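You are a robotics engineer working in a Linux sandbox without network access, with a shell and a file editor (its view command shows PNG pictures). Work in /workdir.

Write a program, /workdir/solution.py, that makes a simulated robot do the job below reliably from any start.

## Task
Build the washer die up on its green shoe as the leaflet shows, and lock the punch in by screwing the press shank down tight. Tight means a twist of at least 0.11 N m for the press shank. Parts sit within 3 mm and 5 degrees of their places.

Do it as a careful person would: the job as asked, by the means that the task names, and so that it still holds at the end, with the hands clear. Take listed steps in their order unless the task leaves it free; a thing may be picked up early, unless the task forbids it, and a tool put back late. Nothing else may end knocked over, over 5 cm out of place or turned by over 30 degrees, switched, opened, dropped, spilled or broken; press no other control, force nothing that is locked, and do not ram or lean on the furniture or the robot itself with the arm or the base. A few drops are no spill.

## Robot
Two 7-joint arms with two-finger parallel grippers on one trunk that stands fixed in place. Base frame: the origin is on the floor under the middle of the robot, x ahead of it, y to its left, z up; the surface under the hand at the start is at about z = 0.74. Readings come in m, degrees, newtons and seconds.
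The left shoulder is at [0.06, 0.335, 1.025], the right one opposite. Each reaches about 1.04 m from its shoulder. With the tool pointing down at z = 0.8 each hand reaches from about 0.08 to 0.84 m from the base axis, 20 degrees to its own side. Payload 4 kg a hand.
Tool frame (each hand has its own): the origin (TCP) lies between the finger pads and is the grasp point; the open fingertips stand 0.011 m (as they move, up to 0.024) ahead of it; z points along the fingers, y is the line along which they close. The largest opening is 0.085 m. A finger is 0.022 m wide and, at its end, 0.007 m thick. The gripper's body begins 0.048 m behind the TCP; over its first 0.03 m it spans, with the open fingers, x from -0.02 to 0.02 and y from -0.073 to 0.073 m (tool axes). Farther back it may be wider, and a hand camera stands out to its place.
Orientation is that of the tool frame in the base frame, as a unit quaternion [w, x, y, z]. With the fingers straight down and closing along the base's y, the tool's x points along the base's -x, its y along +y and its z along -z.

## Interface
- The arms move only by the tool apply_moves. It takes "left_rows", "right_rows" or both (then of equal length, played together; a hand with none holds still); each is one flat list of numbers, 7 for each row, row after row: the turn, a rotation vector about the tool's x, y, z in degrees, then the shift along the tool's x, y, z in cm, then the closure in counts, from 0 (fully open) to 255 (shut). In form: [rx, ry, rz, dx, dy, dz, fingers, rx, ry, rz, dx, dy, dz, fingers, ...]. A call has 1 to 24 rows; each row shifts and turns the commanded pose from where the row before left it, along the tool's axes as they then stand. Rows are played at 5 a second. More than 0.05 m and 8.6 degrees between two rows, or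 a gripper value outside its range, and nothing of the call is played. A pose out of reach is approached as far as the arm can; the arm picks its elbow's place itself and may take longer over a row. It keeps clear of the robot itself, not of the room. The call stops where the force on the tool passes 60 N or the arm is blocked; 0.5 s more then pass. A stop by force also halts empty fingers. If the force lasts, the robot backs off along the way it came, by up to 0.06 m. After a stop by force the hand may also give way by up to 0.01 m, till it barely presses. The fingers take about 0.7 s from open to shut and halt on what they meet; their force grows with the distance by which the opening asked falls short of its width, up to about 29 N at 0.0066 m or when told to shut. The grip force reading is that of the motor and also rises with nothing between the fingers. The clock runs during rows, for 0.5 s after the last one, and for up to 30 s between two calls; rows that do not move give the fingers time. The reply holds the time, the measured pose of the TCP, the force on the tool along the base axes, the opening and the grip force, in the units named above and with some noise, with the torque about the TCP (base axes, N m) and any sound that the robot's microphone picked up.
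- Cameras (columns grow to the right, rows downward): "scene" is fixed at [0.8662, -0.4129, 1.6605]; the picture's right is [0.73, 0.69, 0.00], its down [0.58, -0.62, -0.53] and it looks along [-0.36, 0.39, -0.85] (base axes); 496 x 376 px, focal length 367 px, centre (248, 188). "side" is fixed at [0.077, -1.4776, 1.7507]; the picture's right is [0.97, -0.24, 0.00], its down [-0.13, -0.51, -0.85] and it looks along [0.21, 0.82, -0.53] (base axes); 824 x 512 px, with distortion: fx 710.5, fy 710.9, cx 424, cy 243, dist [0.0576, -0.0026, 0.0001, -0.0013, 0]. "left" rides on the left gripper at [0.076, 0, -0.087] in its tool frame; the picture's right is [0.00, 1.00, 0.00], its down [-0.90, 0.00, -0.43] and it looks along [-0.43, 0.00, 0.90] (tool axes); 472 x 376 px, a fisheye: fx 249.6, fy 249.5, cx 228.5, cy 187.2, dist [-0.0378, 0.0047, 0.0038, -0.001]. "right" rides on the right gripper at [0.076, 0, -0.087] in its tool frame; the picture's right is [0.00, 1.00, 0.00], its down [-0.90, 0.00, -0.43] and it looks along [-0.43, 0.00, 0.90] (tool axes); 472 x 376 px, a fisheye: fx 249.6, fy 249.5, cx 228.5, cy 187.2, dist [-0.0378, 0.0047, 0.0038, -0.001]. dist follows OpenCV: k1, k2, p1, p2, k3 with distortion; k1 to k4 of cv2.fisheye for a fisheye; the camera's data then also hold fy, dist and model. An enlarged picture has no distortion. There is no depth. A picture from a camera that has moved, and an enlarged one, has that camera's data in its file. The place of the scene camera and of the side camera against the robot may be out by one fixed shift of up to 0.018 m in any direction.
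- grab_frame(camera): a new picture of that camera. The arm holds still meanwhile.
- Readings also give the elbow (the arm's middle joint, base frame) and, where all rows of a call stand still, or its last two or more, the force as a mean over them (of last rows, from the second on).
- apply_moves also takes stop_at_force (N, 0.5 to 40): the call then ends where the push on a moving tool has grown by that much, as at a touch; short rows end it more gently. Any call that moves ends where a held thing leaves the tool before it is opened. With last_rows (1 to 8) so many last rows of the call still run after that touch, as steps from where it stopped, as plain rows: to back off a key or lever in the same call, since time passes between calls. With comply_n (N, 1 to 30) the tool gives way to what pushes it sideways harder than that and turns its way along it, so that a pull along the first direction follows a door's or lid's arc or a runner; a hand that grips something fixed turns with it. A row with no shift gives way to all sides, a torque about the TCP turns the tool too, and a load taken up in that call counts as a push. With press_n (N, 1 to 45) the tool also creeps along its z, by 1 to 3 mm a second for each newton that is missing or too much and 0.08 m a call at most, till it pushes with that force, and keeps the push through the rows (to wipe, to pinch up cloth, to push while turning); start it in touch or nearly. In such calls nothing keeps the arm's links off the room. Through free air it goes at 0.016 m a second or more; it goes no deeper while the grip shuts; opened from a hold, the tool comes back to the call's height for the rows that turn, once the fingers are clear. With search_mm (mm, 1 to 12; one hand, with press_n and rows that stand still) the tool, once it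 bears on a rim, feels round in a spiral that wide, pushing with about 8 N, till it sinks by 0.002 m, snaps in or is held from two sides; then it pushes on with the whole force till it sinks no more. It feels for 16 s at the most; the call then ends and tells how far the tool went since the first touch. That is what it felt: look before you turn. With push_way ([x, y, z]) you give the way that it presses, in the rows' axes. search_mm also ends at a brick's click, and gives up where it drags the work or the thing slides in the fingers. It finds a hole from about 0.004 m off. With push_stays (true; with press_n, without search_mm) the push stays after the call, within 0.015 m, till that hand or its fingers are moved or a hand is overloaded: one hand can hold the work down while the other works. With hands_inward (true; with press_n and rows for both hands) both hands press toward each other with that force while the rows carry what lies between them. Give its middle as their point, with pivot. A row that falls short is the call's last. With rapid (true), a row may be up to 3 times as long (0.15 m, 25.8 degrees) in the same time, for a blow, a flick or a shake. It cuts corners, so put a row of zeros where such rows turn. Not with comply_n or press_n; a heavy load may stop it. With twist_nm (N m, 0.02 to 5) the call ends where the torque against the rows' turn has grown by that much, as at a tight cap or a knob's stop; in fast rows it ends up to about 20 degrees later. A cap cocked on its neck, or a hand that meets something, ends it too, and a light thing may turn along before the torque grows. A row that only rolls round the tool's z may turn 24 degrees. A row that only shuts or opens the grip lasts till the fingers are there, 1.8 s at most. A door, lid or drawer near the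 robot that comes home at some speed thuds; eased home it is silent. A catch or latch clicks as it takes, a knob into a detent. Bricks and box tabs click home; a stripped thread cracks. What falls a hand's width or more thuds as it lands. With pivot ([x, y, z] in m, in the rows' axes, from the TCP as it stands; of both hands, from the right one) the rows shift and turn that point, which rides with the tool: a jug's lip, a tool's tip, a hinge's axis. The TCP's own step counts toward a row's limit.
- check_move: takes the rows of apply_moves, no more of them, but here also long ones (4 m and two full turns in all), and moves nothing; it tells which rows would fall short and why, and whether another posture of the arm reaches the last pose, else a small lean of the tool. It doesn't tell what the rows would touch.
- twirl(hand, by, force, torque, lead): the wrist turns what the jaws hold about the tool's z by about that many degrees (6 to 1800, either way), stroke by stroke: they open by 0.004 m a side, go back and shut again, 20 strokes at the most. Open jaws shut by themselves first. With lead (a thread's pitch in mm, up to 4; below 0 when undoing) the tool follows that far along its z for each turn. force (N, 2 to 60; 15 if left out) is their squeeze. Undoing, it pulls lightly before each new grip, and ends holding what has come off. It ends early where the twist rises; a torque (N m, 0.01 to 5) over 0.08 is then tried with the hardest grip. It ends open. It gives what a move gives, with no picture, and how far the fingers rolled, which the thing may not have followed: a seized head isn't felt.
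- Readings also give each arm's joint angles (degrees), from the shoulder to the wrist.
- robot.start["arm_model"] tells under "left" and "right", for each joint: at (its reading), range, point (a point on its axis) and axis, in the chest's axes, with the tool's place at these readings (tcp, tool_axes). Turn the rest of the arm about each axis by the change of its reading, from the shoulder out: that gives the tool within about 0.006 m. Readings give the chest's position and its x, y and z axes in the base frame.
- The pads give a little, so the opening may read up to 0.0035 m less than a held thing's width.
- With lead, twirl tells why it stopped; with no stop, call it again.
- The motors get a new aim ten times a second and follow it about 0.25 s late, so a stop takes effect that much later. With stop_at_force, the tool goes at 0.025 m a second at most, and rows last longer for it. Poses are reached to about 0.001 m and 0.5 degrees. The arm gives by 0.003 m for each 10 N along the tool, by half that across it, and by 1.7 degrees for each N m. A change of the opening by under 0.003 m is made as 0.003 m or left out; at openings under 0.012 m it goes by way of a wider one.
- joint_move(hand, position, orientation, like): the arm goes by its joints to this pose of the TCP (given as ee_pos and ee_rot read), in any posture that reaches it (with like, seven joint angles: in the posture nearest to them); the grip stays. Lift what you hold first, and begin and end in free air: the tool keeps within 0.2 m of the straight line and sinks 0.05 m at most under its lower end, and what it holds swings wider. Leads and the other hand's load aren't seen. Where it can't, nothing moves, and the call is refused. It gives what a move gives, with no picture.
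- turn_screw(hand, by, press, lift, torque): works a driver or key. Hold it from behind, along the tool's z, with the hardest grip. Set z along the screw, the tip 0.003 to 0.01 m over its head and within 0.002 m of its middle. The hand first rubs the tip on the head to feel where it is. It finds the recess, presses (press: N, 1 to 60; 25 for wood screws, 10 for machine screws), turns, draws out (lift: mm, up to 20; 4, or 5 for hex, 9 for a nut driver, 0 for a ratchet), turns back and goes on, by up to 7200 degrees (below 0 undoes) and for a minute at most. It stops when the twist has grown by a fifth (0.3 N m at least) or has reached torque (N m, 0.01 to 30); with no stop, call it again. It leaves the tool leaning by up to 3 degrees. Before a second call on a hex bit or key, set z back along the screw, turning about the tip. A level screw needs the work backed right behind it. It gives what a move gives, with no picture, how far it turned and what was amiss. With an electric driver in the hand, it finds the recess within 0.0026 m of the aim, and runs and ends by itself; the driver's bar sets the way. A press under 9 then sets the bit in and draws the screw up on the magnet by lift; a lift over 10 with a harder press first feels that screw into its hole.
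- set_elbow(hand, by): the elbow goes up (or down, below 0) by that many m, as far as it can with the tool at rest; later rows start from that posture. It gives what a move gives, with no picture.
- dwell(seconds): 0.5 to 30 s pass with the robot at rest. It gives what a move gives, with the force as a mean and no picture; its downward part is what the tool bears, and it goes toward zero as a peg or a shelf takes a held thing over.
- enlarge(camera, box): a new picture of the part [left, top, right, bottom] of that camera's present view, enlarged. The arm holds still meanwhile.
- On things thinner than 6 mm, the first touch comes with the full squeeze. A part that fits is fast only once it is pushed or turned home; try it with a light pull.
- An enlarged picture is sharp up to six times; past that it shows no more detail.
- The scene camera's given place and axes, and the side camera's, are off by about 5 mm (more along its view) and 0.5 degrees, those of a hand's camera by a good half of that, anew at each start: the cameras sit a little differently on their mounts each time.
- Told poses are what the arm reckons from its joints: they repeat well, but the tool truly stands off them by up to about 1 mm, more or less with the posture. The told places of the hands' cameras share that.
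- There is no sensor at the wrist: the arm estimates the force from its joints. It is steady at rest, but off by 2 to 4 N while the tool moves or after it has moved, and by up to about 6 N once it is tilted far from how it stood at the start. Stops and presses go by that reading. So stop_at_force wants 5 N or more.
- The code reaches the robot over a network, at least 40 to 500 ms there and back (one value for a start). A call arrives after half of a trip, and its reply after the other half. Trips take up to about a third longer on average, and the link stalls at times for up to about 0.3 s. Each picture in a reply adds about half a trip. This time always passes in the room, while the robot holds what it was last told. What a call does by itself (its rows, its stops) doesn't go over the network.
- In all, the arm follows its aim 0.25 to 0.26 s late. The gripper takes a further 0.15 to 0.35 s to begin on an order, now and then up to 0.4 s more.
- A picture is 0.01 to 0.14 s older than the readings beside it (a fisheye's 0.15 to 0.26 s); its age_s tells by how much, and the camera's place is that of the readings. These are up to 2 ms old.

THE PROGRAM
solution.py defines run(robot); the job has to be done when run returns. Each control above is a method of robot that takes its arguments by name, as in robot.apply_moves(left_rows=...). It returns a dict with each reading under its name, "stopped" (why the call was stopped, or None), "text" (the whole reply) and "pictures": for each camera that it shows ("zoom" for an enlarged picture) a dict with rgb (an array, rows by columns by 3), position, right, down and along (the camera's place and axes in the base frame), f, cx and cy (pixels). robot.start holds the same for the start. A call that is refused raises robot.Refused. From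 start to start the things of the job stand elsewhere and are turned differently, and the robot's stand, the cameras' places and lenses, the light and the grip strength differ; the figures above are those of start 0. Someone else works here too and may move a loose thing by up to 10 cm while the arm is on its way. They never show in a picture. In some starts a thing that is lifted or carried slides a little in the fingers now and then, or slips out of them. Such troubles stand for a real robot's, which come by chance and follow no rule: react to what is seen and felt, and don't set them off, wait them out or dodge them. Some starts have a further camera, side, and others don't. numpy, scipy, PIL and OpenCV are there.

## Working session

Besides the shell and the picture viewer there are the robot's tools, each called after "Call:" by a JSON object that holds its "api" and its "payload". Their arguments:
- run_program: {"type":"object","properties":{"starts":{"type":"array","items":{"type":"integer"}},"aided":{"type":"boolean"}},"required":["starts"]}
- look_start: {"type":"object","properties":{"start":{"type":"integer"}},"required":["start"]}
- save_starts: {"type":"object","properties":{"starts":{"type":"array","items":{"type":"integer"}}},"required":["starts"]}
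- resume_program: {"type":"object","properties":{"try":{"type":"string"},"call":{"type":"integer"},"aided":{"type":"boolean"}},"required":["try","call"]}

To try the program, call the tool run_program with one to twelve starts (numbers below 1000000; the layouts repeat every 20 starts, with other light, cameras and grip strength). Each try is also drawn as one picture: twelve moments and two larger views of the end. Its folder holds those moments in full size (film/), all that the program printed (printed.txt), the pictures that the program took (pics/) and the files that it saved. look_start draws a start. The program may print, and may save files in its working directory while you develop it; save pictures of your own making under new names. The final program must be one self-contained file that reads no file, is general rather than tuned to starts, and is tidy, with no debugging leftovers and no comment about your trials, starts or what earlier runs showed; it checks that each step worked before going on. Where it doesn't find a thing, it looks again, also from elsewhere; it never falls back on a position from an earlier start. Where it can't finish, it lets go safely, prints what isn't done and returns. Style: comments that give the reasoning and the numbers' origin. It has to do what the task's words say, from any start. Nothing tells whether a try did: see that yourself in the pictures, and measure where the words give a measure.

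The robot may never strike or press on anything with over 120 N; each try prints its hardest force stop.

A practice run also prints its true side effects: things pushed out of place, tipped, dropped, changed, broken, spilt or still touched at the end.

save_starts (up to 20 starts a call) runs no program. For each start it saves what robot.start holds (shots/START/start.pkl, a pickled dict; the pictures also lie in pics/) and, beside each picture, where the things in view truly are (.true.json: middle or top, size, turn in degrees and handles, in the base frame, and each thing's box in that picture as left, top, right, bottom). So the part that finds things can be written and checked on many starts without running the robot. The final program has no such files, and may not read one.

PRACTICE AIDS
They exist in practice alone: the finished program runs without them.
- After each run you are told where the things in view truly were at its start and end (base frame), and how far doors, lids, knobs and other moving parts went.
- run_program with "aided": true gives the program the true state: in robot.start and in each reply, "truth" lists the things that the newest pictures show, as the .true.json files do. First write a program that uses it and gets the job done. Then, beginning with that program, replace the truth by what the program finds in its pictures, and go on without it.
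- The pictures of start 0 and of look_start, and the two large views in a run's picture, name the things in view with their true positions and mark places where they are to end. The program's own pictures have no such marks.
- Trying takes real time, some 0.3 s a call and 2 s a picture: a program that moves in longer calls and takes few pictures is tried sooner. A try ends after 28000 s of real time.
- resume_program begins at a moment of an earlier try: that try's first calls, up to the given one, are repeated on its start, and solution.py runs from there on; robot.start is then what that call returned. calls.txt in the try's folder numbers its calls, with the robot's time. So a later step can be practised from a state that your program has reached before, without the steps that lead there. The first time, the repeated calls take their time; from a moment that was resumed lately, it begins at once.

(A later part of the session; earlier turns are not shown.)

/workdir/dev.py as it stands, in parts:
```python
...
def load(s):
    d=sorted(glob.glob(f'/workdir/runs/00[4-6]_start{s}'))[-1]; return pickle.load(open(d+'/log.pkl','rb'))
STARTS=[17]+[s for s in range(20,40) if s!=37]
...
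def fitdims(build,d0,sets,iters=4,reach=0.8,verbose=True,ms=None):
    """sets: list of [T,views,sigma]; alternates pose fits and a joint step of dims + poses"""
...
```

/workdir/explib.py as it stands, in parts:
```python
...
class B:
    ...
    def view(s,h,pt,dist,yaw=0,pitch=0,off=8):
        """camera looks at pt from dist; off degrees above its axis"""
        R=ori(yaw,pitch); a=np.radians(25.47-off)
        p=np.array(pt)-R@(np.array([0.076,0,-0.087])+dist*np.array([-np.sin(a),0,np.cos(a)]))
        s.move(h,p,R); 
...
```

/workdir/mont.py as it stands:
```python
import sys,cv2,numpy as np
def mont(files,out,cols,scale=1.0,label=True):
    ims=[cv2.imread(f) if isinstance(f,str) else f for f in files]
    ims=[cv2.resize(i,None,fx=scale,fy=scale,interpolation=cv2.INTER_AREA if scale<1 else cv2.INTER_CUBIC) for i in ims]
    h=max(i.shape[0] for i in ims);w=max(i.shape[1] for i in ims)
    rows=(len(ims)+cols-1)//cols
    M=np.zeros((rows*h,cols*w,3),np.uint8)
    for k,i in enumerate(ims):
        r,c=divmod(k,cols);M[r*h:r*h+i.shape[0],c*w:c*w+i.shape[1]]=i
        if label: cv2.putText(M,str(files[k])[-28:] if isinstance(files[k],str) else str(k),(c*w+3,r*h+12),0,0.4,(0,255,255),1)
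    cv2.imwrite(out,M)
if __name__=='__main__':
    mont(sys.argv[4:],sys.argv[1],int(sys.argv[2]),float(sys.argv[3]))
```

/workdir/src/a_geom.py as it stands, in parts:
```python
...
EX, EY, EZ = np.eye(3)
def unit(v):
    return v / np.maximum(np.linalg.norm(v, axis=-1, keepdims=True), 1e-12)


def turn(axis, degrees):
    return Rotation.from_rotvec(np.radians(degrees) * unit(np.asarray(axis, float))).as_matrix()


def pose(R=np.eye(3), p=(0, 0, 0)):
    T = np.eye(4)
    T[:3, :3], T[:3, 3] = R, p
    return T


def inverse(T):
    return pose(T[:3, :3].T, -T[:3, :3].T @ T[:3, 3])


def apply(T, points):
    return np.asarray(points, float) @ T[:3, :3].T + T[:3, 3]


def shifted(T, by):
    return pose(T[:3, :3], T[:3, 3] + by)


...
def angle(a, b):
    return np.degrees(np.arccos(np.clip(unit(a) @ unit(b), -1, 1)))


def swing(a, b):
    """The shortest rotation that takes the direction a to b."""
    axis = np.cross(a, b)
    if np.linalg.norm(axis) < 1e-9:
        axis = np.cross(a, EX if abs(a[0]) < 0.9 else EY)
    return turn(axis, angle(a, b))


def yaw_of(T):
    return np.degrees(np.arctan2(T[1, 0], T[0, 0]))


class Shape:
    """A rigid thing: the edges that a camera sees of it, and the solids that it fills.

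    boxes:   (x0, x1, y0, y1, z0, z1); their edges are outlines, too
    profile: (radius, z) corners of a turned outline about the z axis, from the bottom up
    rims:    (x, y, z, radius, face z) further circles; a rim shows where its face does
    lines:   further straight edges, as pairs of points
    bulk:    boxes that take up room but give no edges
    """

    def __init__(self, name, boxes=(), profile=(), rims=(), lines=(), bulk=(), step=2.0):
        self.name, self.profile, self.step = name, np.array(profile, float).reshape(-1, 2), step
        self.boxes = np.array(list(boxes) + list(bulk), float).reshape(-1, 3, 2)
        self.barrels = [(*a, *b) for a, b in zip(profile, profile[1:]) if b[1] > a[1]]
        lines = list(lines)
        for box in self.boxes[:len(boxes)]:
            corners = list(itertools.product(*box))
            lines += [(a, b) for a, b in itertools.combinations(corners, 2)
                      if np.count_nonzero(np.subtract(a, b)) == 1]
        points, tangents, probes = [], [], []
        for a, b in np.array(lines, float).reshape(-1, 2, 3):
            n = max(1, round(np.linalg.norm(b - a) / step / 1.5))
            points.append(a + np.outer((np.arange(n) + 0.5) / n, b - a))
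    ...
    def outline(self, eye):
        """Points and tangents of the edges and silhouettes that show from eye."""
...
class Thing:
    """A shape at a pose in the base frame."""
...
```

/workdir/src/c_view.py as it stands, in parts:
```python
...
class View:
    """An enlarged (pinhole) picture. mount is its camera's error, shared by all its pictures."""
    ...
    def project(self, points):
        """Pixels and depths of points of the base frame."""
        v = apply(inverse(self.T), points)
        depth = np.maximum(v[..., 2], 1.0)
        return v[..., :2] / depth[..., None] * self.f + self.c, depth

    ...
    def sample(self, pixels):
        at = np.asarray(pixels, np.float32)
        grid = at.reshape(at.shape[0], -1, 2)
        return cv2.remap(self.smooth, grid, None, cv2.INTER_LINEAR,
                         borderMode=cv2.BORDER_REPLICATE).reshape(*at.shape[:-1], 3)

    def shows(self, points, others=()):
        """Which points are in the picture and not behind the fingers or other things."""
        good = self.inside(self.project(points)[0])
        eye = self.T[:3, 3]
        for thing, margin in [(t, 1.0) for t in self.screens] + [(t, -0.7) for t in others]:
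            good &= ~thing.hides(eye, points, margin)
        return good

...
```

```bash
cd /workdir; cat >> dev.py <<'E'
def shoe0():
    L,W,H,s,rp,rh,cp,ch=72,42,26,46,15.25,8.1,1.25,1.3
    rims=[(0,0,H,rp+cp,H),(0,0,H-cp,rp,H)]+[r for x in(-s,s) for r in ((x,0,H,rh+ch,H),(x,0,H-ch,rh,H))]
    return Shape('shoe',boxes=[(-L,L,-W,W,0,H),(-95.7,95.7,-29.7,29.7,0,10)],rims=rims)
def calib0(V,zs=10):
    S=shoe0();v=V[0];im=v.smooth;mask=((im[...,1]>1.15*im[...,0])&(im[...,1]>.95*im[...,2])).astype(np.uint8)
    n,lab,st,c=cv2.connectedComponentsWithStats(mask);k=1+np.argmax(st[1:,4])
    r=v.T[:3,:3]@np.r_[(c[k]-v.c)/v.f,1];p=v.T[:3,3]+r*(760-v.T[2,3])/r[2]
    T=fit(S,pose(turn(EZ,90),[p[0],p[1],740]),V[:1],[10,10,.1,.01,.01,5],reaches=(8,5,3,2)).T
    return fit(S,T,V,[10,10,zs,.01,.01,5],reaches=(6,4,3,2,1.4,1,.7,.5),mount_sigma=[2,2,3.5,.3,.3,.3])
def rect(v,o,ex,ey,w,h,ppm=6,grid=10):
    xs=(np.arange(int(w*ppm))/ppm-w/2);ys=(np.arange(int(h*ppm))/ppm-h/2)
    P=o+xs[None,:,None]*np.array(ex)+ys[:,None,None]*np.array(ey)
    u=v.project(P)[0].astype(np.float32)
    im=cv2.remap(v.rgb[...,::-1].copy(),u,None,cv2.INTER_CUBIC); ov=im.copy()
    for k in range(-40,41):
        x=int(round((k*grid+w/2)*ppm));y=int(round((k*grid+h/2)*ppm))
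        cv2.line(ov,(x,0),(x,9999),(255,255,0),1);cv2.line(ov,(0,y),(9999,y),(255,255,0),1)
        cv2.putText(im,str(k*grid),(x+2,10),0,.35,(0,255,255));cv2.putText(im,str(k*grid),(0,y-2),0,.35,(0,255,255))
    return cv2.addWeighted(im,.8,ov,.2,0)
def data(s):
    L=load(s);C=pickle.load(open('/workdir/cal.pkl','rb'))[s]
    for l in L[:-1]: l['v']=View(l['pic'],C[l['h']][0].copy())
    return L,C
def truth(L,name): return [t for t in L[-1]['T'] if t['name']==name]
E
cat > t2.py <<'E'
from dev import *
C={};res=[]
for s in STARTS:
    L=load(s);C[s]={}
    for h in('left','right'):
        m=np.zeros(6);V=[View(l['pic'],m) for l in L if l['tag']=='shoe' and l['h']==h]
        t=calib0(V,0.7);C[s][h]=(m,t.T);res.append(np.r_[t.T[:3,3]-np.round(t.T[:3,3]/25)*25*[1,1,0],yaw_of(t.T),t.score,m[:3],np.degrees(m[3:])])
        if t.score<.55 or np.abs(res[-1][:2]).max()>2: print(s,h,t.T[:3,3],res[-1])
res=np.array(res);print(np.median(res,0),res.std(0))
pickle.dump(C,open('cal.pkl','wb'))
L=pickle.load(open('runs/003_start0/log.pkl','rb'));m=np.zeros(6)
V=[View(l['pic'],m) for l in L];t=calib0(V[:4],.5);print(t.T[:3,3],t.score,m)
a=unit(np.array([np.cos(np.radians(-109)),np.sin(np.radians(-109)),0]))*np.sin(np.radians(103))+EZ*np.cos(np.radians(103))
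c=np.array([595,-416,758.])
R=turn(EZ,-100)
ims=[rect(V[17],c,a,unit(np.cross(a,V[17].T[:3,3]-c)),70,60,9,5),rect(V[13],c,a,unit(np.cross(a,V[13].T[:3,3]-c)),70,60,9,5)]
L2,_=data(38);v=[l['v'] for l in L2 if 'punch' in l['tag']][0];c=np.array([489,-129,748.]);a=turn(EZ,-40)@EX
ims.append(rect(v,c,a,unit(np.cross(a,v.T[:3,3]-c)),78,60,8,5))
mont(ims,'v/a.png',3,1,False)
ims=[]
L,_=data(34)
for z in (754,763,784):
    ims.append(rect(L[1]['v'],np.array([386,-357,z]),turn(EZ,-90)@EX,turn(EZ,-90)@EY,170,240,3.5,10))
for z in (754,780):
    ims.append(rect(L[0]['v'],np.array([346,119,z]),turn(EZ,-94)@EX,turn(EZ,-94)@EY,170,240,3.5,10))
mont(ims,'v/b.png',3,1,False)
E
python3 t2.py
```

```text
38 left [426.     2.95 740.08] [  1.     2.95 740.08  90.05   0.38  -3.28   0.41  -4.96   0.15  -0.02   0.14]
39 left [513.75 -50.36 738.85] [-11.25  -0.36 738.85  89.94   0.19  -0.96   1.99  -4.89  -0.08  -0.08   0.11]
39 right [510.96 -49.85 741.77] [ 10.96   0.15 741.77  89.91   0.16   1.59   0.99  -0.22  -0.28   0.11   0.05]
[  0.09   0.14 739.46  90.04   0.7   -0.27   0.13  -1.53  -0.05   0.04   0.01] [2.56 0.75 0.78 0.18 0.13 1.89 1.72 3.84 0.19 0.16 0.17]
[525.08 -49.18 740.07] 0.7326473771005868 [-1.14  0.64  2.14 -0.    0.   -0.  ]
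```

View /workdir/v/a.png

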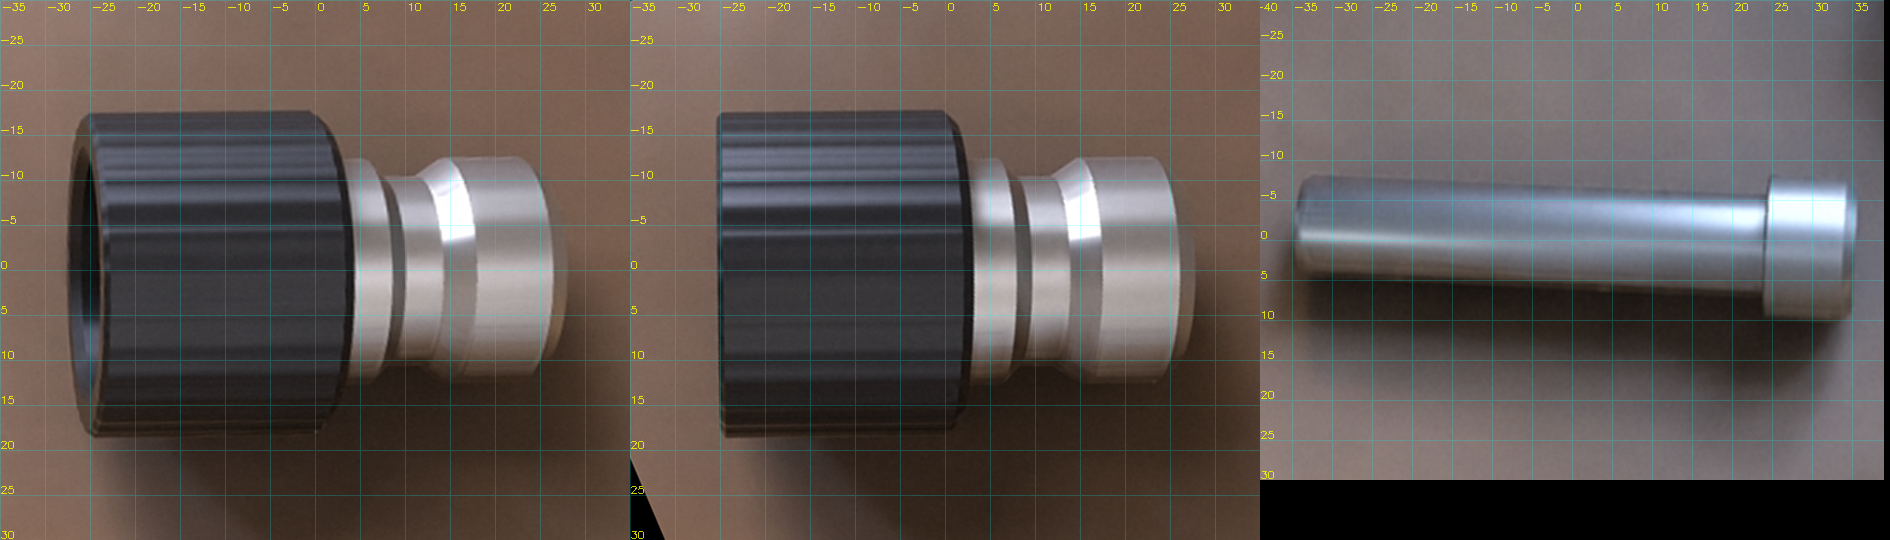

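View /workdir/v/b.png

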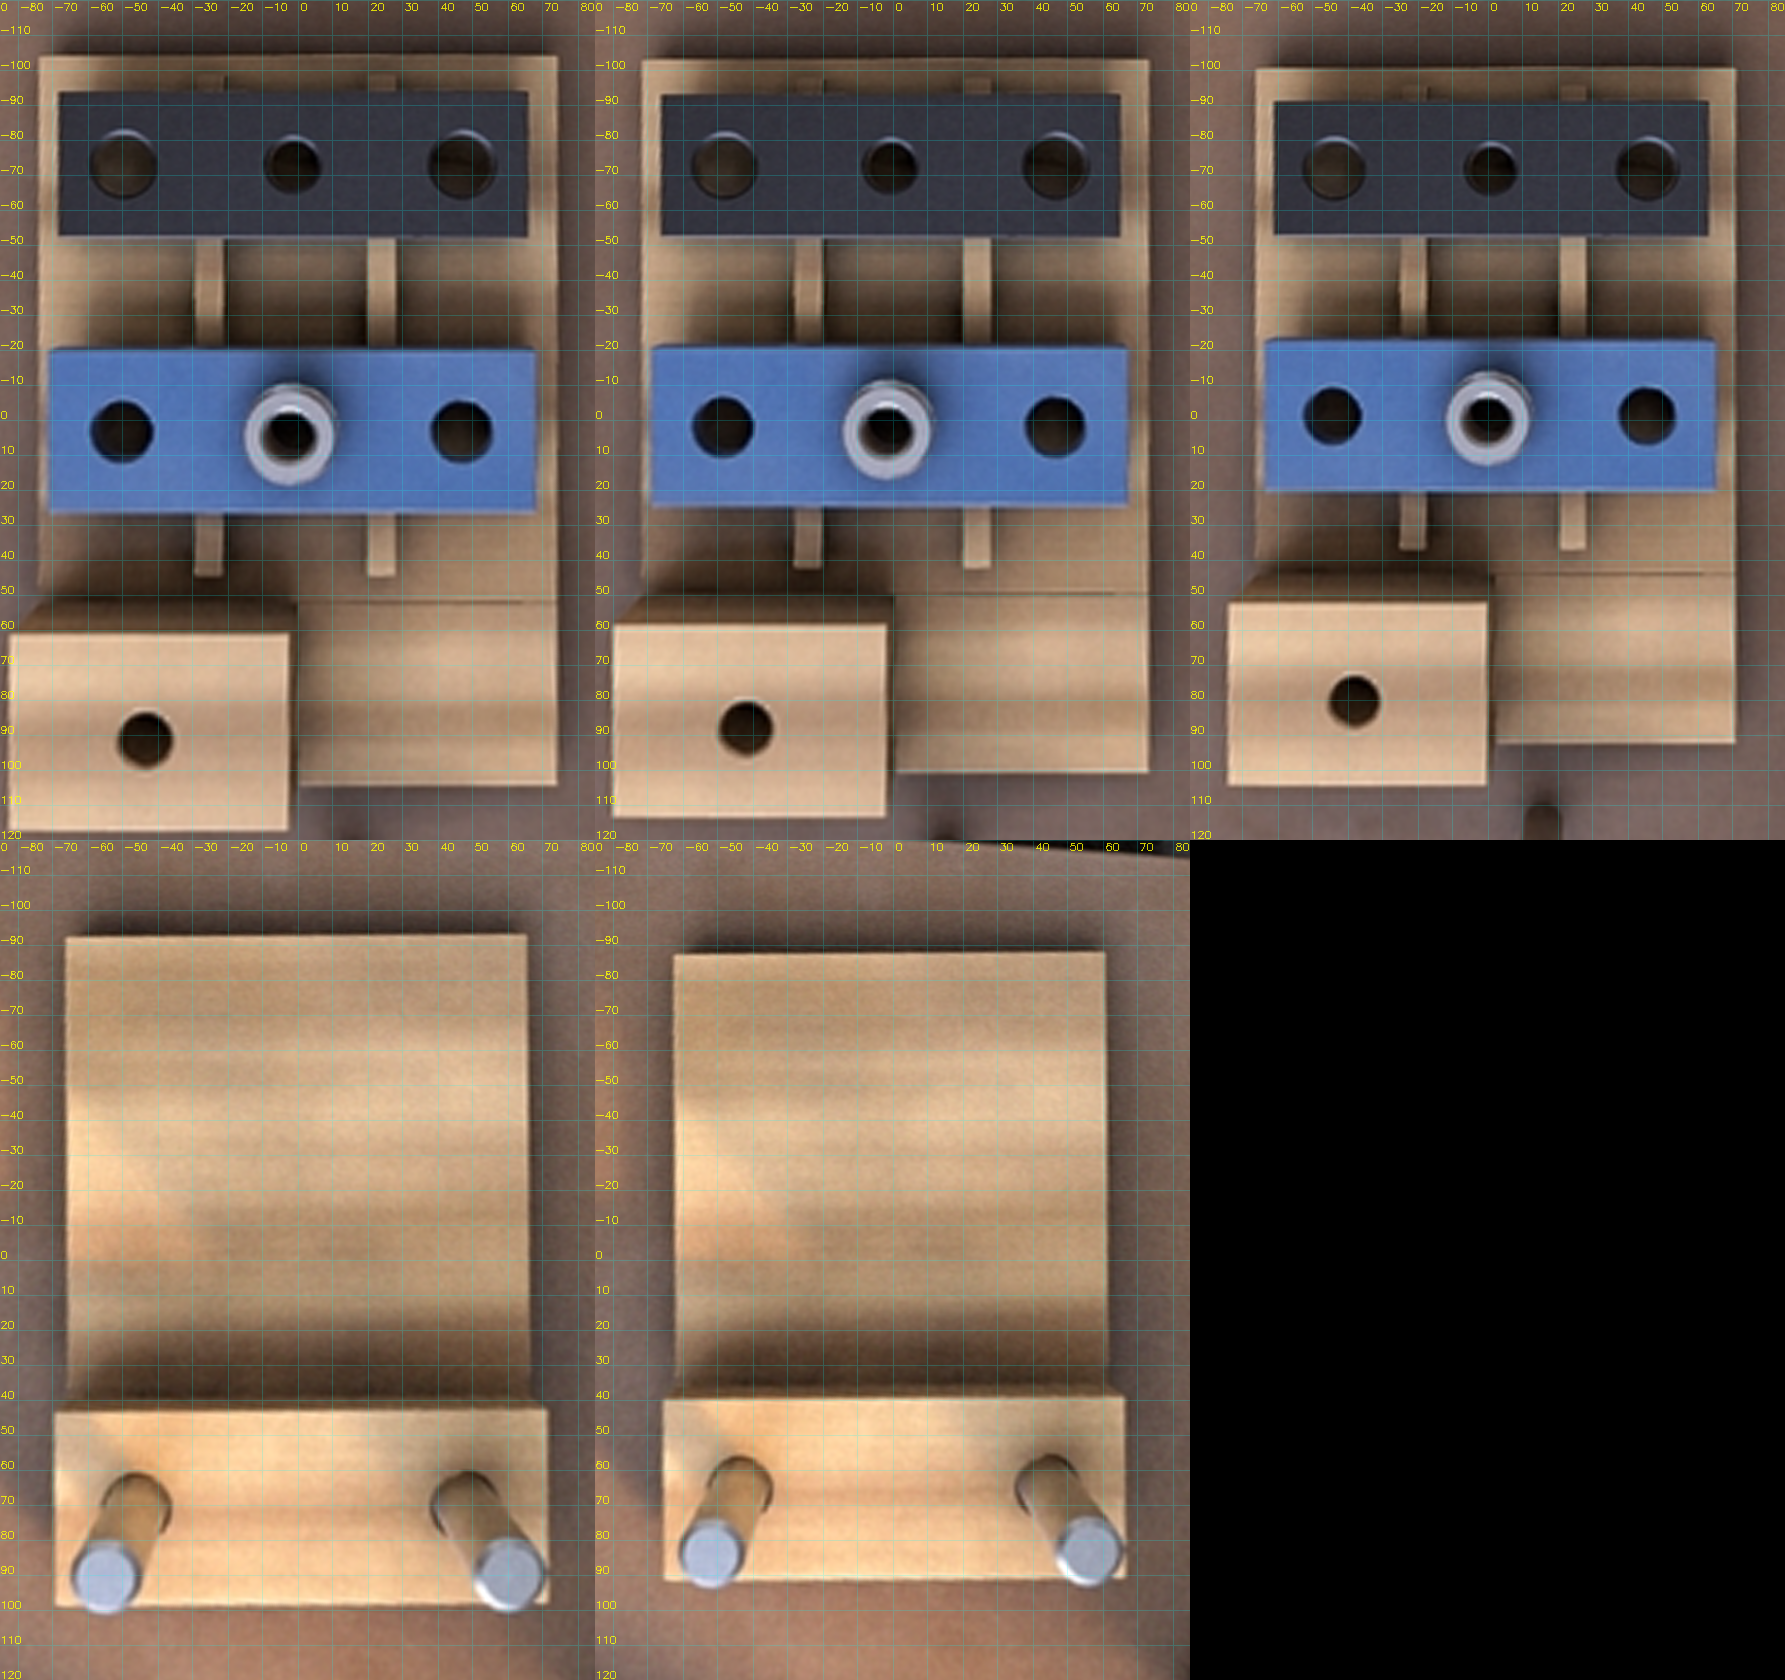

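```bash
cd /workdir; cat > t3.py <<'E'
from dev import *
def axis_pose(t,h,a=None):
    if a is None:
        y,ti=np.radians(t['yaw']),np.radians(t['tilt']);a=np.array([np.cos(y)*np.sin(ti),np.sin(y)*np.sin(ti),np.cos(ti)])
    return pose(swing(EZ,a),np.array(t['centre'])*1000-a*h/2)
def ring(r,ri,c): return Shape('ring',profile=[(r-c,0),(r,c),(r,20-c),(r-c,20)],rims=[(0,0,20,ri,20),(0,0,0,ri,0)],step=1.5)
def spring(r,ri,H): return Shape('spring',profile=[(r,0),(r,H)],rims=[(0,0,H,ri,H),(0,0,0,ri,0)],step=1.5)
def punch(r,R,c,zh): return Shape('punch',profile=[(r-.8,0),(r,.8),(r,zh),(R,zh),(R,69-c),(R-c,69)],step=1.5)
def shank(R,zk,r,z1,z2,rg,z3,z4,c,ri,ci): return Shape('shank',profile=[(R,0),(R,zk-1),(R-1,zk),(r,zk),(r,z1),(rg,z2),(rg,z3),(r,z4),(r,50-c),(r-c,50)],rims=[(0,0,0,ri+ci,0),(0,0,ci,ri,0)],step=1.5)
D={s:data(s) for s in STARTS if s<38}
for name,b,d,h in (('die ring',ring,dict(r=15,ri=6.6,c=1),20),('die spring',spring,dict(r=15,ri=9,H=32),32),('piercing punch',punch,dict(r=6.2,R=9,c=1.3,zh=59),69),
   ('press shank',shank,dict(R=17.8,zk=26,r=12.5,z1=31.5,z2=33,rg=10.3,z3=37.5,z4=40.5,c=1.7,ri=12.7,ci=1.5),50)):
    sets=[];err=[]
    for s,(L,C) in D.items():
        ls=[l for l in L if l['tag']==name]
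        for a,c in zip(ls[::2],ls[1::2]):
            t=a['thing']
            if t['tilt'] and name!='press shank': continue
            sg=[5,5,2,.01,.01,.01] if name!='press shank' else [5,5,2,5,5,5]
            r=fit(b(**d),axis_pose(t,h),[a['v'],c['v']],sg)
            err.append(np.r_[apply(r.T,[0,0,h/2])-np.array(t['centre'])*1000,r.score])
            if r.score>.35: sets.append([r.T,[a['v'],c['v']],sg])
    err=np.array(err);print(name,len(sets),len(err),np.median(err,0),err.std(0),err[:,3].min());fitdims(b,d,sets,iters=3,reach=.7)
L=pickle.load(open('runs/003_start0/log.pkl','rb'));m=np.zeros(6)
V=[View(l['pic'],m) for l in L];calib0(V[:4],.5)
def plate(L,W,H,s,rh,rb,cb,Hb,ri,ci): return Shape('p',boxes=[(-L,L,-W,W,0,H)],profile=[(rb,H),(rb,Hb-cb),(rb-cb,Hb)],rims=[(-s,0,H,rh,H),(s,0,H,rh,H),(0,0,Hb,ri+ci,Hb),(0,0,Hb-ci,ri,Hb)],step=1.5)
fitdims(plate,dict(L=66,W=22,H=12,s=46,rh=8.6,rb=12,cb=1.5,Hb=22,ri=6.4,ci=1.2),[[pose(turn(EZ,-100),[494,-241,763]),[V[i] for i in(5,6,8,9,11)],[5,5,1,.1,.1,3]]],iters=5)
def strip(L,W,H,s,rh,ch,rm,cm): return Shape('p',boxes=[(-L,L,-W,W,0,H)],rims=[r for x,rr,c in((-s,rh,ch),(s,rh,ch),(0,rm,cm)) for r in((x,0,H,rr+c,H),(x,0,H-c,rr,H))],step=1.5)
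fitdims(strip,dict(L=64,W=20,H=10,s=46,rh=8.6,ch=1,rm=7,cm=1.2),[[pose(turn(EZ,-100),[423,-229,763]),[V[i] for i in(5,8,11,12)],[5,5,1,.1,.1,3]]],iters=5)
L,C=D[34];t=truth(L,'washer die leaflet')[0];R=turn(EZ,t['yaw']);o=np.array(t['centre'])*1000;o[2]=740;o=o-R@EY*96.5
up=R@np.array([0,np.sin(np.radians(27)),np.cos(np.radians(27))])
ims=[rect(L[i]['v'],o+up*100,R@EX,-up,460,240,2,20) for i in (5,6)]
L,C=D[23]
for i in (17,19):
    v=L[i]['v'];p,R=L[i]['pose'];print(L[i]['gap'])
    ims.append(rect(v,p*1000+R@[11,-L[i]['gap']*500,0],R@EY,-R@EZ,70,60,8,5))
mont(ims,'v/a.png',2,1,False)
E
python3 t3.py
```

```text
die ring 16 16 [-0.38  0.16 -0.1   0.64] [0.54 1.   0.76 0.08] 0.4921175635566194
{'r': 14.97, 'ri': 6.52, 'c': 0.96}
die spring 36 36 [-0.07 -0.   -0.18  0.52] [0.68 0.9  0.79 0.05] 0.4221597667668284
{'r': 14.62, 'ri': 8.88, 'H': 32.0}
piercing punch 18 18 [-0.4   0.06  1.57  0.65] [0.88 0.67 0.94 0.09] 0.5045389883534331
{'r': 6.36, 'R': 8.99, 'c': 1.38, 'zh': 58.54}
press shank 17 18 [-0.41  0.36  0.49  0.53] [0.84 0.64 0.96 0.11] 0.14264947768946415
{'R': 17.83, 'zk': 25.95, 'r': 12.47, 'z1': 31.06, 'z2': 32.98, 'rg': 10.35, 'z3': 37.07, 'z4': 40.0, 'c': 1.93, 'ri': 13.0, 'ci': 1.16}
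{'L': 65.95, 'W': 21.88, 'H': 12.06, 's': 45.96, 'rh': 8.46, 'rb': 11.63, 'cb': -0.0, 'Hb': 22.13, 'ri': 6.62, 'ci': 1.23}
{'L': 63.53, 'W': 19.77, 'H': 10.35, 's': 45.88, 'rh': 8.29, 'ch': 1.26, 'rm': 6.75, 'cm': 1.34}
0.085
0.0257
```

View /workdir/v/a.png

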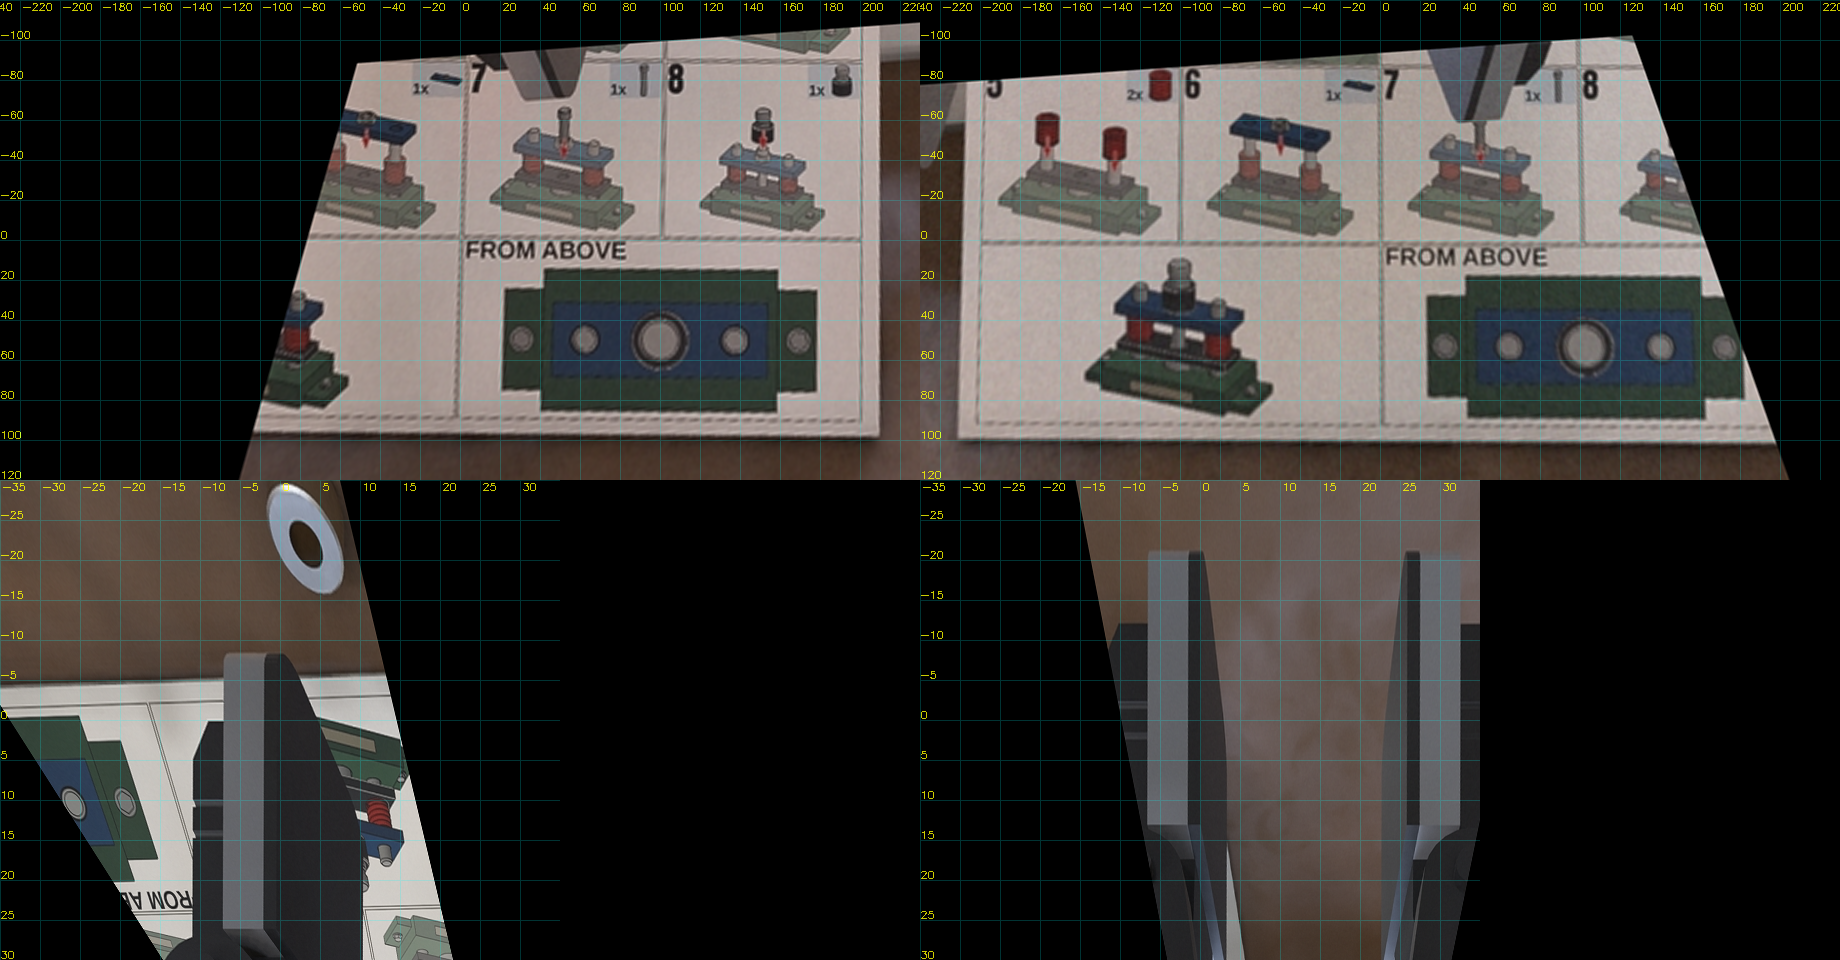

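```bash
cd /workdir; python3 - <<'E'
s=open('src/a_geom.py').read()
s=s.replace('''    bulk:    boxes that take up room but give no edges
    """

    def __init__(self, name, boxes=(), profile=(), rims=(), lines=(), bulk=(), step=2.0):
        self.name, self.profile, self.step = name, np.array(profile, float).reshape(-1, 2), step
''','''    bulk:    boxes that take up room but give no edges
    colour:  what the points of swatch (inside the thing) look like in a picture
    """

    def __init__(self, name, boxes=(), profile=(), rims=(), lines=(), bulk=(), step=1.5, colour=None, swatch=()):
        self.name, self.profile, self.step = name, np.array(profile, float).reshape(-1, 2), step
        self.colour, self.swatch = colour, np.array(swatch, float)
''')
open('src/a_geom.py','w').write(s)
E
cat > src/b_shapes.py <<'E'
# ---------------------------------------------------------------- the things of the job
# Sizes in mm, measured in close-up pictures. Origins lie in the middle of the underside.

TABLE_Z = 740.0
PILLAR_X = 46.0         # pillar holes, either side of the die's middle
SHOE_TOP = 26.0


def bore(x, y, z, radius, chamfer):
    """The two rims of a chamfered hole in a face that looks up."""
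    return [(x, y, z, radius + chamfer, z), (x, y, z - chamfer, radius, z)]


def circle(radius, z, n=8):
    t = np.arange(n) * 2 * np.pi / n
    return np.c_[radius * np.cos(t), radius * np.sin(t), np.full(n, float(z))]


def lattice(xs, ys, zs):
    return np.array(list(itertools.product(xs, ys, zs)), float)


SHOE = Shape("shoe", boxes=[(-72, 72, -42, 42, 0, SHOE_TOP), (-95.7, 95.7, -29.7, 29.7, 0, 10)],
             rims=bore(0, 0, SHOE_TOP, 15.25, 1.25) + bore(-PILLAR_X, 0, SHOE_TOP, 8.1, 1.3)
             + bore(PILLAR_X, 0, SHOE_TOP, 8.1, 1.3),
             bulk=[(76, 92, -8, 8, 10, 17), (-92, -76, -8, 8, 10, 17)],      # the bolts that fix it
             step=2, colour="green", swatch=lattice((-55, -20, 20, 55), (-28, 28), [SHOE_TOP]))
RING = Shape("die ring", profile=[(14, 0), (15, 1), (15, 19), (14, 20)],
             rims=[(0, 0, 0, 6.5, 0), (0, 0, 20, 6.5, 20)], colour="steel", swatch=circle(10, 10))
PILLAR = Shape("guide pillar", profile=[(6.5, 0), (8, 1.5), (8, 100.5), (6.5, 102)],
               colour="steel", swatch=lattice([0], [0], (4, 25, 77, 98)))
STRIPPER = Shape("stripper plate", boxes=[(-63.7, 63.7, -19.8, 19.8, 0, 10)],
                 rims=bore(0, 0, 10, 6.8, 1.3) + bore(-PILLAR_X, 0, 10, 8.4, 1.3) + bore(PILLAR_X, 0, 10, 8.4, 1.3),
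                 colour="black", swatch=lattice((-55, -22, 22, 55), (-13, 13), [9]))
SPRING = Shape("die spring", profile=[(14.7, 0), (14.7, 32)], rims=[(0, 0, 0, 8.9, 0), (0, 0, 32, 8.9, 32)],
               colour="red", swatch=circle(11.5, 16))
PLATE = Shape("punch plate", boxes=[(-66, 66, -21.9, 21.9, 0, 12)], profile=[(12, 12), (12, 20.5), (10.6, 22)],
              rims=bore(0, 0, 22, 6.6, 1.25) + [(x, 0, z, 8.5, z) for x in (-PILLAR_X, PILLAR_X) for z in (0, 12)],
              colour="blue", swatch=lattice((-58, -28, 28, 58), (-15, 15), [11]))
PUNCH = Shape("piercing punch", profile=[(5.6, 0), (6.35, 0.8), (6.35, 58.7), (9, 58.7), (9, 67.6), (7.6, 69)],
              colour="steel", swatch=lattice([0], [0], (30, 55, 62, 67)))
SHANK = Shape("press shank", profile=[(17.8, 0), (17.8, 25), (16.8, 26), (12.5, 26), (12.5, 31), (10.4, 33),
                                      (10.4, 37), (12.5, 40), (12.5, 48), (10.5, 50)],
              rims=[(0, 0, 0, 14.2, 0), (0, 0, 1.2, 13, 0)], colour="black", swatch=circle(14, 12))
PILLAR_HOLDER = Shape("pillar holder", boxes=[(-66, 66, -92, 92, 0, 14), (-66, 66, 40, 92, 14, 40)],
                      rims=[(x, 66, 40, 9.3, 40) for x in (-44, 44)], step=3,
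                      colour="wood", swatch=lattice((-45, 0, 45), (-70, -20, 66), [14]))
PLATE_HOLDER = Shape("plate holder", boxes=[(-74, 74, -104, 104, 0, 14), (-74, 0, 52, 104, 14, 44),
                                            (-28, -20, -96, 42, 14, 23), (20, 28, -96, 42, 14, 23)],
                     rims=[(-37.5, 80, 44, 7.2, 44)], step=3,
                     colour="wood", swatch=[(-55, 65, 44), (-15, 92, 44), (20, 90, 14), (55, 60, 14), (55, 92, 14)])
# The leaflet's board (z along it, its print facing -y) with its ruled lines and its plan of the die.
LEAFLET = Shape("leaflet", boxes=[(-210, 210, 0, 3, 0, 292)], bulk=[(-210, 210, 0, 85, 0, 200)],
                lines=[((-200, 0, z), (200, 0, z)) for z in (8, 100, 188)]
                + [((x, 0, z), (x, 0, 276)) for x, z in ((-200, 8), (-100, 100), (0, 8), (100, 100), (200, 8))]
                + [((40, 0, z), (157, 0, z)) for z in (13, 84)] + [((x, 0, 24), (x, 0, 73)) for x in (22, 176)],
                step=4, colour="green", swatch=lattice((60, 100, 140), [0], (21, 76)))
LEAFLET_LEAN = 25.0

# Ends alike: these parts fit either way up.
REVERSIBLE = (RING, PILLAR, SPRING, STRIPPER)


E
cat > src/d_search.py <<'E'
# ---------------------------------------------------------------- finding things

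def colour_mask(rgb, colour):
    """Where a picture may show that colour. The limits are wide, as the cameras' casts differ."""
    r, g, b = np.moveaxis(rgb + 4, -1, 0)
    if colour == "red":
        return (r > 1.55 * g) & (r > 1.3 * b) & (b > 0.72 * g)
    if colour == "green":
        return (g > 1.04 * r) & (g > 0.92 * b)
    if colour == "blue":
        return (b > 1.3 * r) & (b > 1.12 * g)
    if colour == "wood":
        return (r > 1.04 * g) & (g > 1.07 * b) & (r < 1.55 * g)
    if colour == "black":
        return ((g < 125) & (b > 0.92 * r) & (g < 1.2 * r)) | (g < 40)
    return ~(colour_mask(rgb, "red") | colour_mask(rgb, "blue") & (r < 0.6 * b))


def colour_share(thing, views):
    points = apply(thing.T, thing.shape.swatch)
    seen = [view.sample(view.project(points)[0])[view.shows(points)] for view in views]
    seen = np.vstack(seen)
    return colour_mask(seen, thing.shape.colour).mean() if len(seen) else 0.0


class EdgeMap:
    """A picture's sharp edges, blurred to about grain mm, less those that known things account for."""

    def __init__(self, view, grain, colour, known):
        self.view, self.T = view, view.T
        self.scale = min(1.0, 1.5 * (self.T[2, 3] - TABLE_Z) / view.f / grain)
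        small = cv2.resize(view.rgb, None, fx=self.scale, fy=self.scale, interpolation=cv2.INTER_AREA)
        small = small.astype(np.float32)
        slopes = []
        for blur in (0.7, 2.2):
            soft = cv2.GaussianBlur(small, (0, 0), blur)
            slopes.append((cv2.Sobel(soft, -1, 1, 0) + 1j * cv2.Sobel(soft, -1, 0, 1)) / 8)
        fine, coarse = ((np.abs(s) ** 2).mean(2) for s in slopes)
        # Shadows and glare are as steep at the coarse scale as at the fine one; things' edges are not.
        strength = np.maximum(fine - 1.3 * coarse, 0) / (fine + 3.5 ** 2)
        # Squaring doubles the angle, so that an edge counts the same whichever side is the brighter.
        way = (slopes[0] ** 2).mean(2) / (fine + 1e-6) * strength
        free = np.ones(fine.shape, np.uint8)
        for thing in known + view.screens:
            self.blank(free, thing, known)
        field = cv2.GaussianBlur(np.dstack([way.real, way.imag]).astype(np.float32) * free[..., None], (0, 0), 0.9)
        self.field = np.dstack([1.8 * field, free.astype(np.float32)])
        gate = colour_mask(cv2.GaussianBlur(small, (0, 0), 0.7), colour)
        if colour in ("steel", "black"):
            # These have no colour of their own to go by, so an edge has to be within 8 mm as well.
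            near = 2 * int(12 / grain) + 1
            gate &= cv2.dilate((np.linalg.norm(field, axis=2) > 0.2).astype(np.uint8), np.ones((near, near))) > 0
        self.gate = np.dstack([gate & (free > 0), np.ones_like(free)]).astype(np.float32)

    def blank(self, free, thing, known):
        shape = thing.shape
        if shape in (SHOE, PILLAR_HOLDER, PLATE_HOLDER, STRIPPER, PLATE):    # something may lie on these
            points, _ = self.view.outline(shape, thing.T, [k for k in known if k is not thing])
            for pixel in self.pixels(points, np.zeros((1, 3)))[0] if len(points) else ():
                cv2.circle(free, np.round(pixel).astype(int), 2, 0, -1)
            return
        solids = [lattice(*box) for box in shape.boxes[:1 if shape is LEAFLET else None]]
        for corners in solids or [shape.points]:
            pixels = self.pixels(apply(thing.T, corners), np.zeros((1, 3)))[0]
            hull = cv2.convexHull(np.clip(pixels, -9999, 9999).round().astype(np.int32))
            cv2.fillConvexPoly(free, hull, 0)
            cv2.polylines(free, [hull], True, 0, 3)

    def pixels(self, points, shifts):
        """Where the points fall in this map, for each of the shifts."""
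        v = (shifts @ self.T[:3, :3]).astype(np.float32).T[:, :, None] \
            + apply(inverse(self.T), points).astype(np.float32).T[:, None]
        zoom = np.float32(self.view.f * self.scale) / np.maximum(v[2], 1)
        c = ((self.view.c + 0.5) * self.scale - 0.5).astype(np.float32)
        return np.dstack([v[0] * zoom + c[0], v[1] * zoom + c[1]])

    def colour_votes(self, points, shifts):
        return cv2.remap(self.gate, self.pixels(points, shifts), None, cv2.INTER_NEAREST).sum(1)

    def edge_votes(self, shape, T, shifts):
        """For each shift of the pose T: how much of the outline has an edge, and how much is in view."""
        points, tangents = shape.outline(apply(inverse(T), self.T[:3, 3]))
        pick = np.linspace(0, len(points) - 1, 80).astype(int)
        points, tangents = apply(T, points[pick]), tangents[pick] @ T[:3, :3].T
        along = unit(self.view.project(points + 0.1 * tangents)[0] - self.view.project(points)[0])
        wanted = -(along @ [1, 1j]) ** 2
        found = cv2.remap(self.field, self.pixels(points, shifts), None, cv2.INTER_LINEAR)
        return np.c_[found[..., 0] @ wanted.real + found[..., 1] @ wanted.imag, found[..., 2].sum(1)] / 80


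def resting(shape, tilts, spacing, floors=(0,)):
    """Poses at x = y = 0 with the lowest point on each floor, some spacing mm apart at the shape's ends."""
    round_, rests = not len(shape.boxes), []
    for tilt in tilts:
        lever = shape.radius * (abs(np.sin(np.radians(tilt))) if round_ else 1)
        span = 180 if shape in (SHOE, STRIPPER, PLATE) or (shape in REVERSIBLE and tilt == 90) else 360
        for yaw in np.linspace(0, span, max(1, int(np.radians(span) * lever / spacing)), endpoint=False):
            R = turn(EZ, yaw) @ turn(EY, tilt)
            middle = R @ shape.middle
            rests += [pose(R, [-middle[0], -middle[1], TABLE_Z + floor - (shape.points @ R[2]).min()])
                      for floor in floors]
    return rests


def search(shape, rests, area, views, grain, known=(), keep=5, apart=15):
    """The best matches of a shape, in any of the poses rests, within area (x0, x1, y0, y1)."""
    maps = [EdgeMap(view, grain, shape.colour, list(known)) for view in views]
    height = np.mean([apply(T, shape.swatch)[:, 2].mean() for T in rests])
    # The outline is worked out once a tile, as it changes little within one.
    xs, ys = (np.arange(lo, hi + 1e-6, grain) for lo, hi in (area[:2], area[2:]))
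    hits = []
    for tile_x, tile_y in itertools.product(np.array_split(xs, -(-len(xs) // 32)), np.array_split(ys, -(-len(ys) // 32))):
        centre = np.array([tile_x.mean(), tile_y.mean(), 0])
        shifts = lattice(tile_x, tile_y, [0]) - centre
        glance = lattice(*[np.linspace(-1, 1, 3) * 0.6 * shape.radius] * 2, [height]) + centre
        votes = [m.colour_votes(glance, shifts[::3]).sum(0) for m in maps]
        near = sorted((m for m, v in zip(maps, votes) if v[1] > 0), key=lambda m: -votes[maps.index(m)][1])[:3]
        if not near or sum(v[0] for v in votes) < 3:
            continue
        for rest in rests:
            T = shifted(rest, centre)
            right, seen = sum(m.colour_votes(apply(T, shape.swatch), shifts) for m in near).T
            likely = shifts[(right >= 0.55 * seen) & (seen >= 0.5 * len(shape.swatch))]
            if len(likely):
                edges, in_view = sum(m.edge_votes(shape, T, likely) for m in near).T
                marks = edges / (in_view + 0.4)         # a glimpse counts for less than a full view
                hits.append(Thing(shape, shifted(T, likely[marks.argmax()]), marks.max()))
    best = []
    for hit in sorted(hits, key=lambda h: -h.score):
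        if len(best) < keep and all(np.linalg.norm(hit.points() [::7] - b.points()[::7], axis=1).mean() > 0 and
                                    np.linalg.norm(hit.centre - b.centre) > apart or
                                    (apart < 15 and angle(hit.axis, b.axis) > 18) for b in best):
            best.append(hit)
    return best


E
cat > t4.py <<'E'
from dev import *
AREA=(200,880,-600,600)
def tr(L,n): return [np.array(t['centre'])*1000 for t in truth(L,n)]
FLAT=[5,5,1,.01,.01,4]
for s in map(int,sys.argv[1:]) if len(sys.argv)>1 else STARTS:
    L,C=data(s);V=[View(l['pic'],np.zeros(6)) for l in L if l['tag']=='survey'];known=[];out=f'{s}:'
    t0=time.time()
    for S,fl,g in((SHOE,0,4),(PLATE,23,3),(STRIPPER,23,3),(PLATE_HOLDER,0,4),(PILLAR_HOLDER,0,4),(LEAFLET,0,5)):
        t1=time.time();area=AREA
        rests=resting(S,[0],1.6*g,[fl])
        if S is LEAFLET: rests=[pose(turn(EZ,y)@turn(EX,-LEAFLET_LEAN),[0,0,740]) for y in np.arange(-130,-50,2)];area=(520,950,-300,600)
        hs=search(S,rests,area,V,g,known,keep=3)
        fs=[fit(S,h.T,V,FLAT,known,reaches=(6,4,3,2)) for h in hs]
        if not fs: out+=f' {S.name} NONE';continue
        k=int(np.argmax([f.score for f in fs]));f=fs[k];known.append(f)
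        T=tr(L,{'leaflet':'washer die leaflet'}.get(S.name,S.name))
        c=f.centre if S is not LEAFLET else f.T[:3,3]+96.5*unit(f.T[:3,1]*[1,1,0])
        e=np.linalg.norm((c-(T[0] if T else C['left'][1][:3,3]))[:2]) if T or S is SHOE else -1
        out+=f' | {S.name[:3]+S.name[-3:]} e{e:.0f} k{k} {hs[0].score:.2f}/{hs[1].score if len(hs)>1 else 0:.2f} f{f.score:.2f} {time.time()-t1:.0f}s'
    print(out,flush=True)
E
timeout 500 python3 t4.py 17 20 21 22
```

```text
17: | shohoe e0 k0 0.53/0.25 f0.57 2s | punate e5 k0 0.67/0.22 f0.62 1s | strate e5 k0 0.55/0.23 f0.55 4s | plader e5 k0 0.45/0.27 f0.50 38s | pilder e2 k0 0.44/0.35 f0.53 31s | lealet e3 k0 0.53/0.42 f0.55 1s
20: | shohoe e1 k0 0.52/0.28 f0.47 2s | punate e1 k0 0.70/0.28 f0.67 1s | strate e2 k0 0.60/0.22 f0.68 4s | plader e1 k0 0.53/0.27 f0.71 37s | pilder e3 k0 0.55/0.36 f0.60 29s | lealet e3 k0 0.49/0.29 f0.42 1s
21: | shohoe e3 k0 0.46/0.17 f0.65 3s | punate e4 k0 0.59/0.19 f0.64 2s | strate e3 k0 0.58/0.24 f0.68 4s | plader e3 k0 0.43/0.26 f0.58 39s | pilder e3 k0 0.47/0.36 f0.58 27s | lealet e6 k0 0.52/0.40 f0.55 1s
22: | shohoe e1 k0 0.57/0.29 f0.58 2s | punate e1 k0 0.71/0.22 f0.56 1s | strate e1 k0 0.54/0.20 f0.58 4s | plader e0 k0 0.49/0.27 f0.53 26s | pilder e1 k0 0.47/0.31 f0.48 20s | lealet e3 k0 0.50/0.41 f0.48 1s
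```

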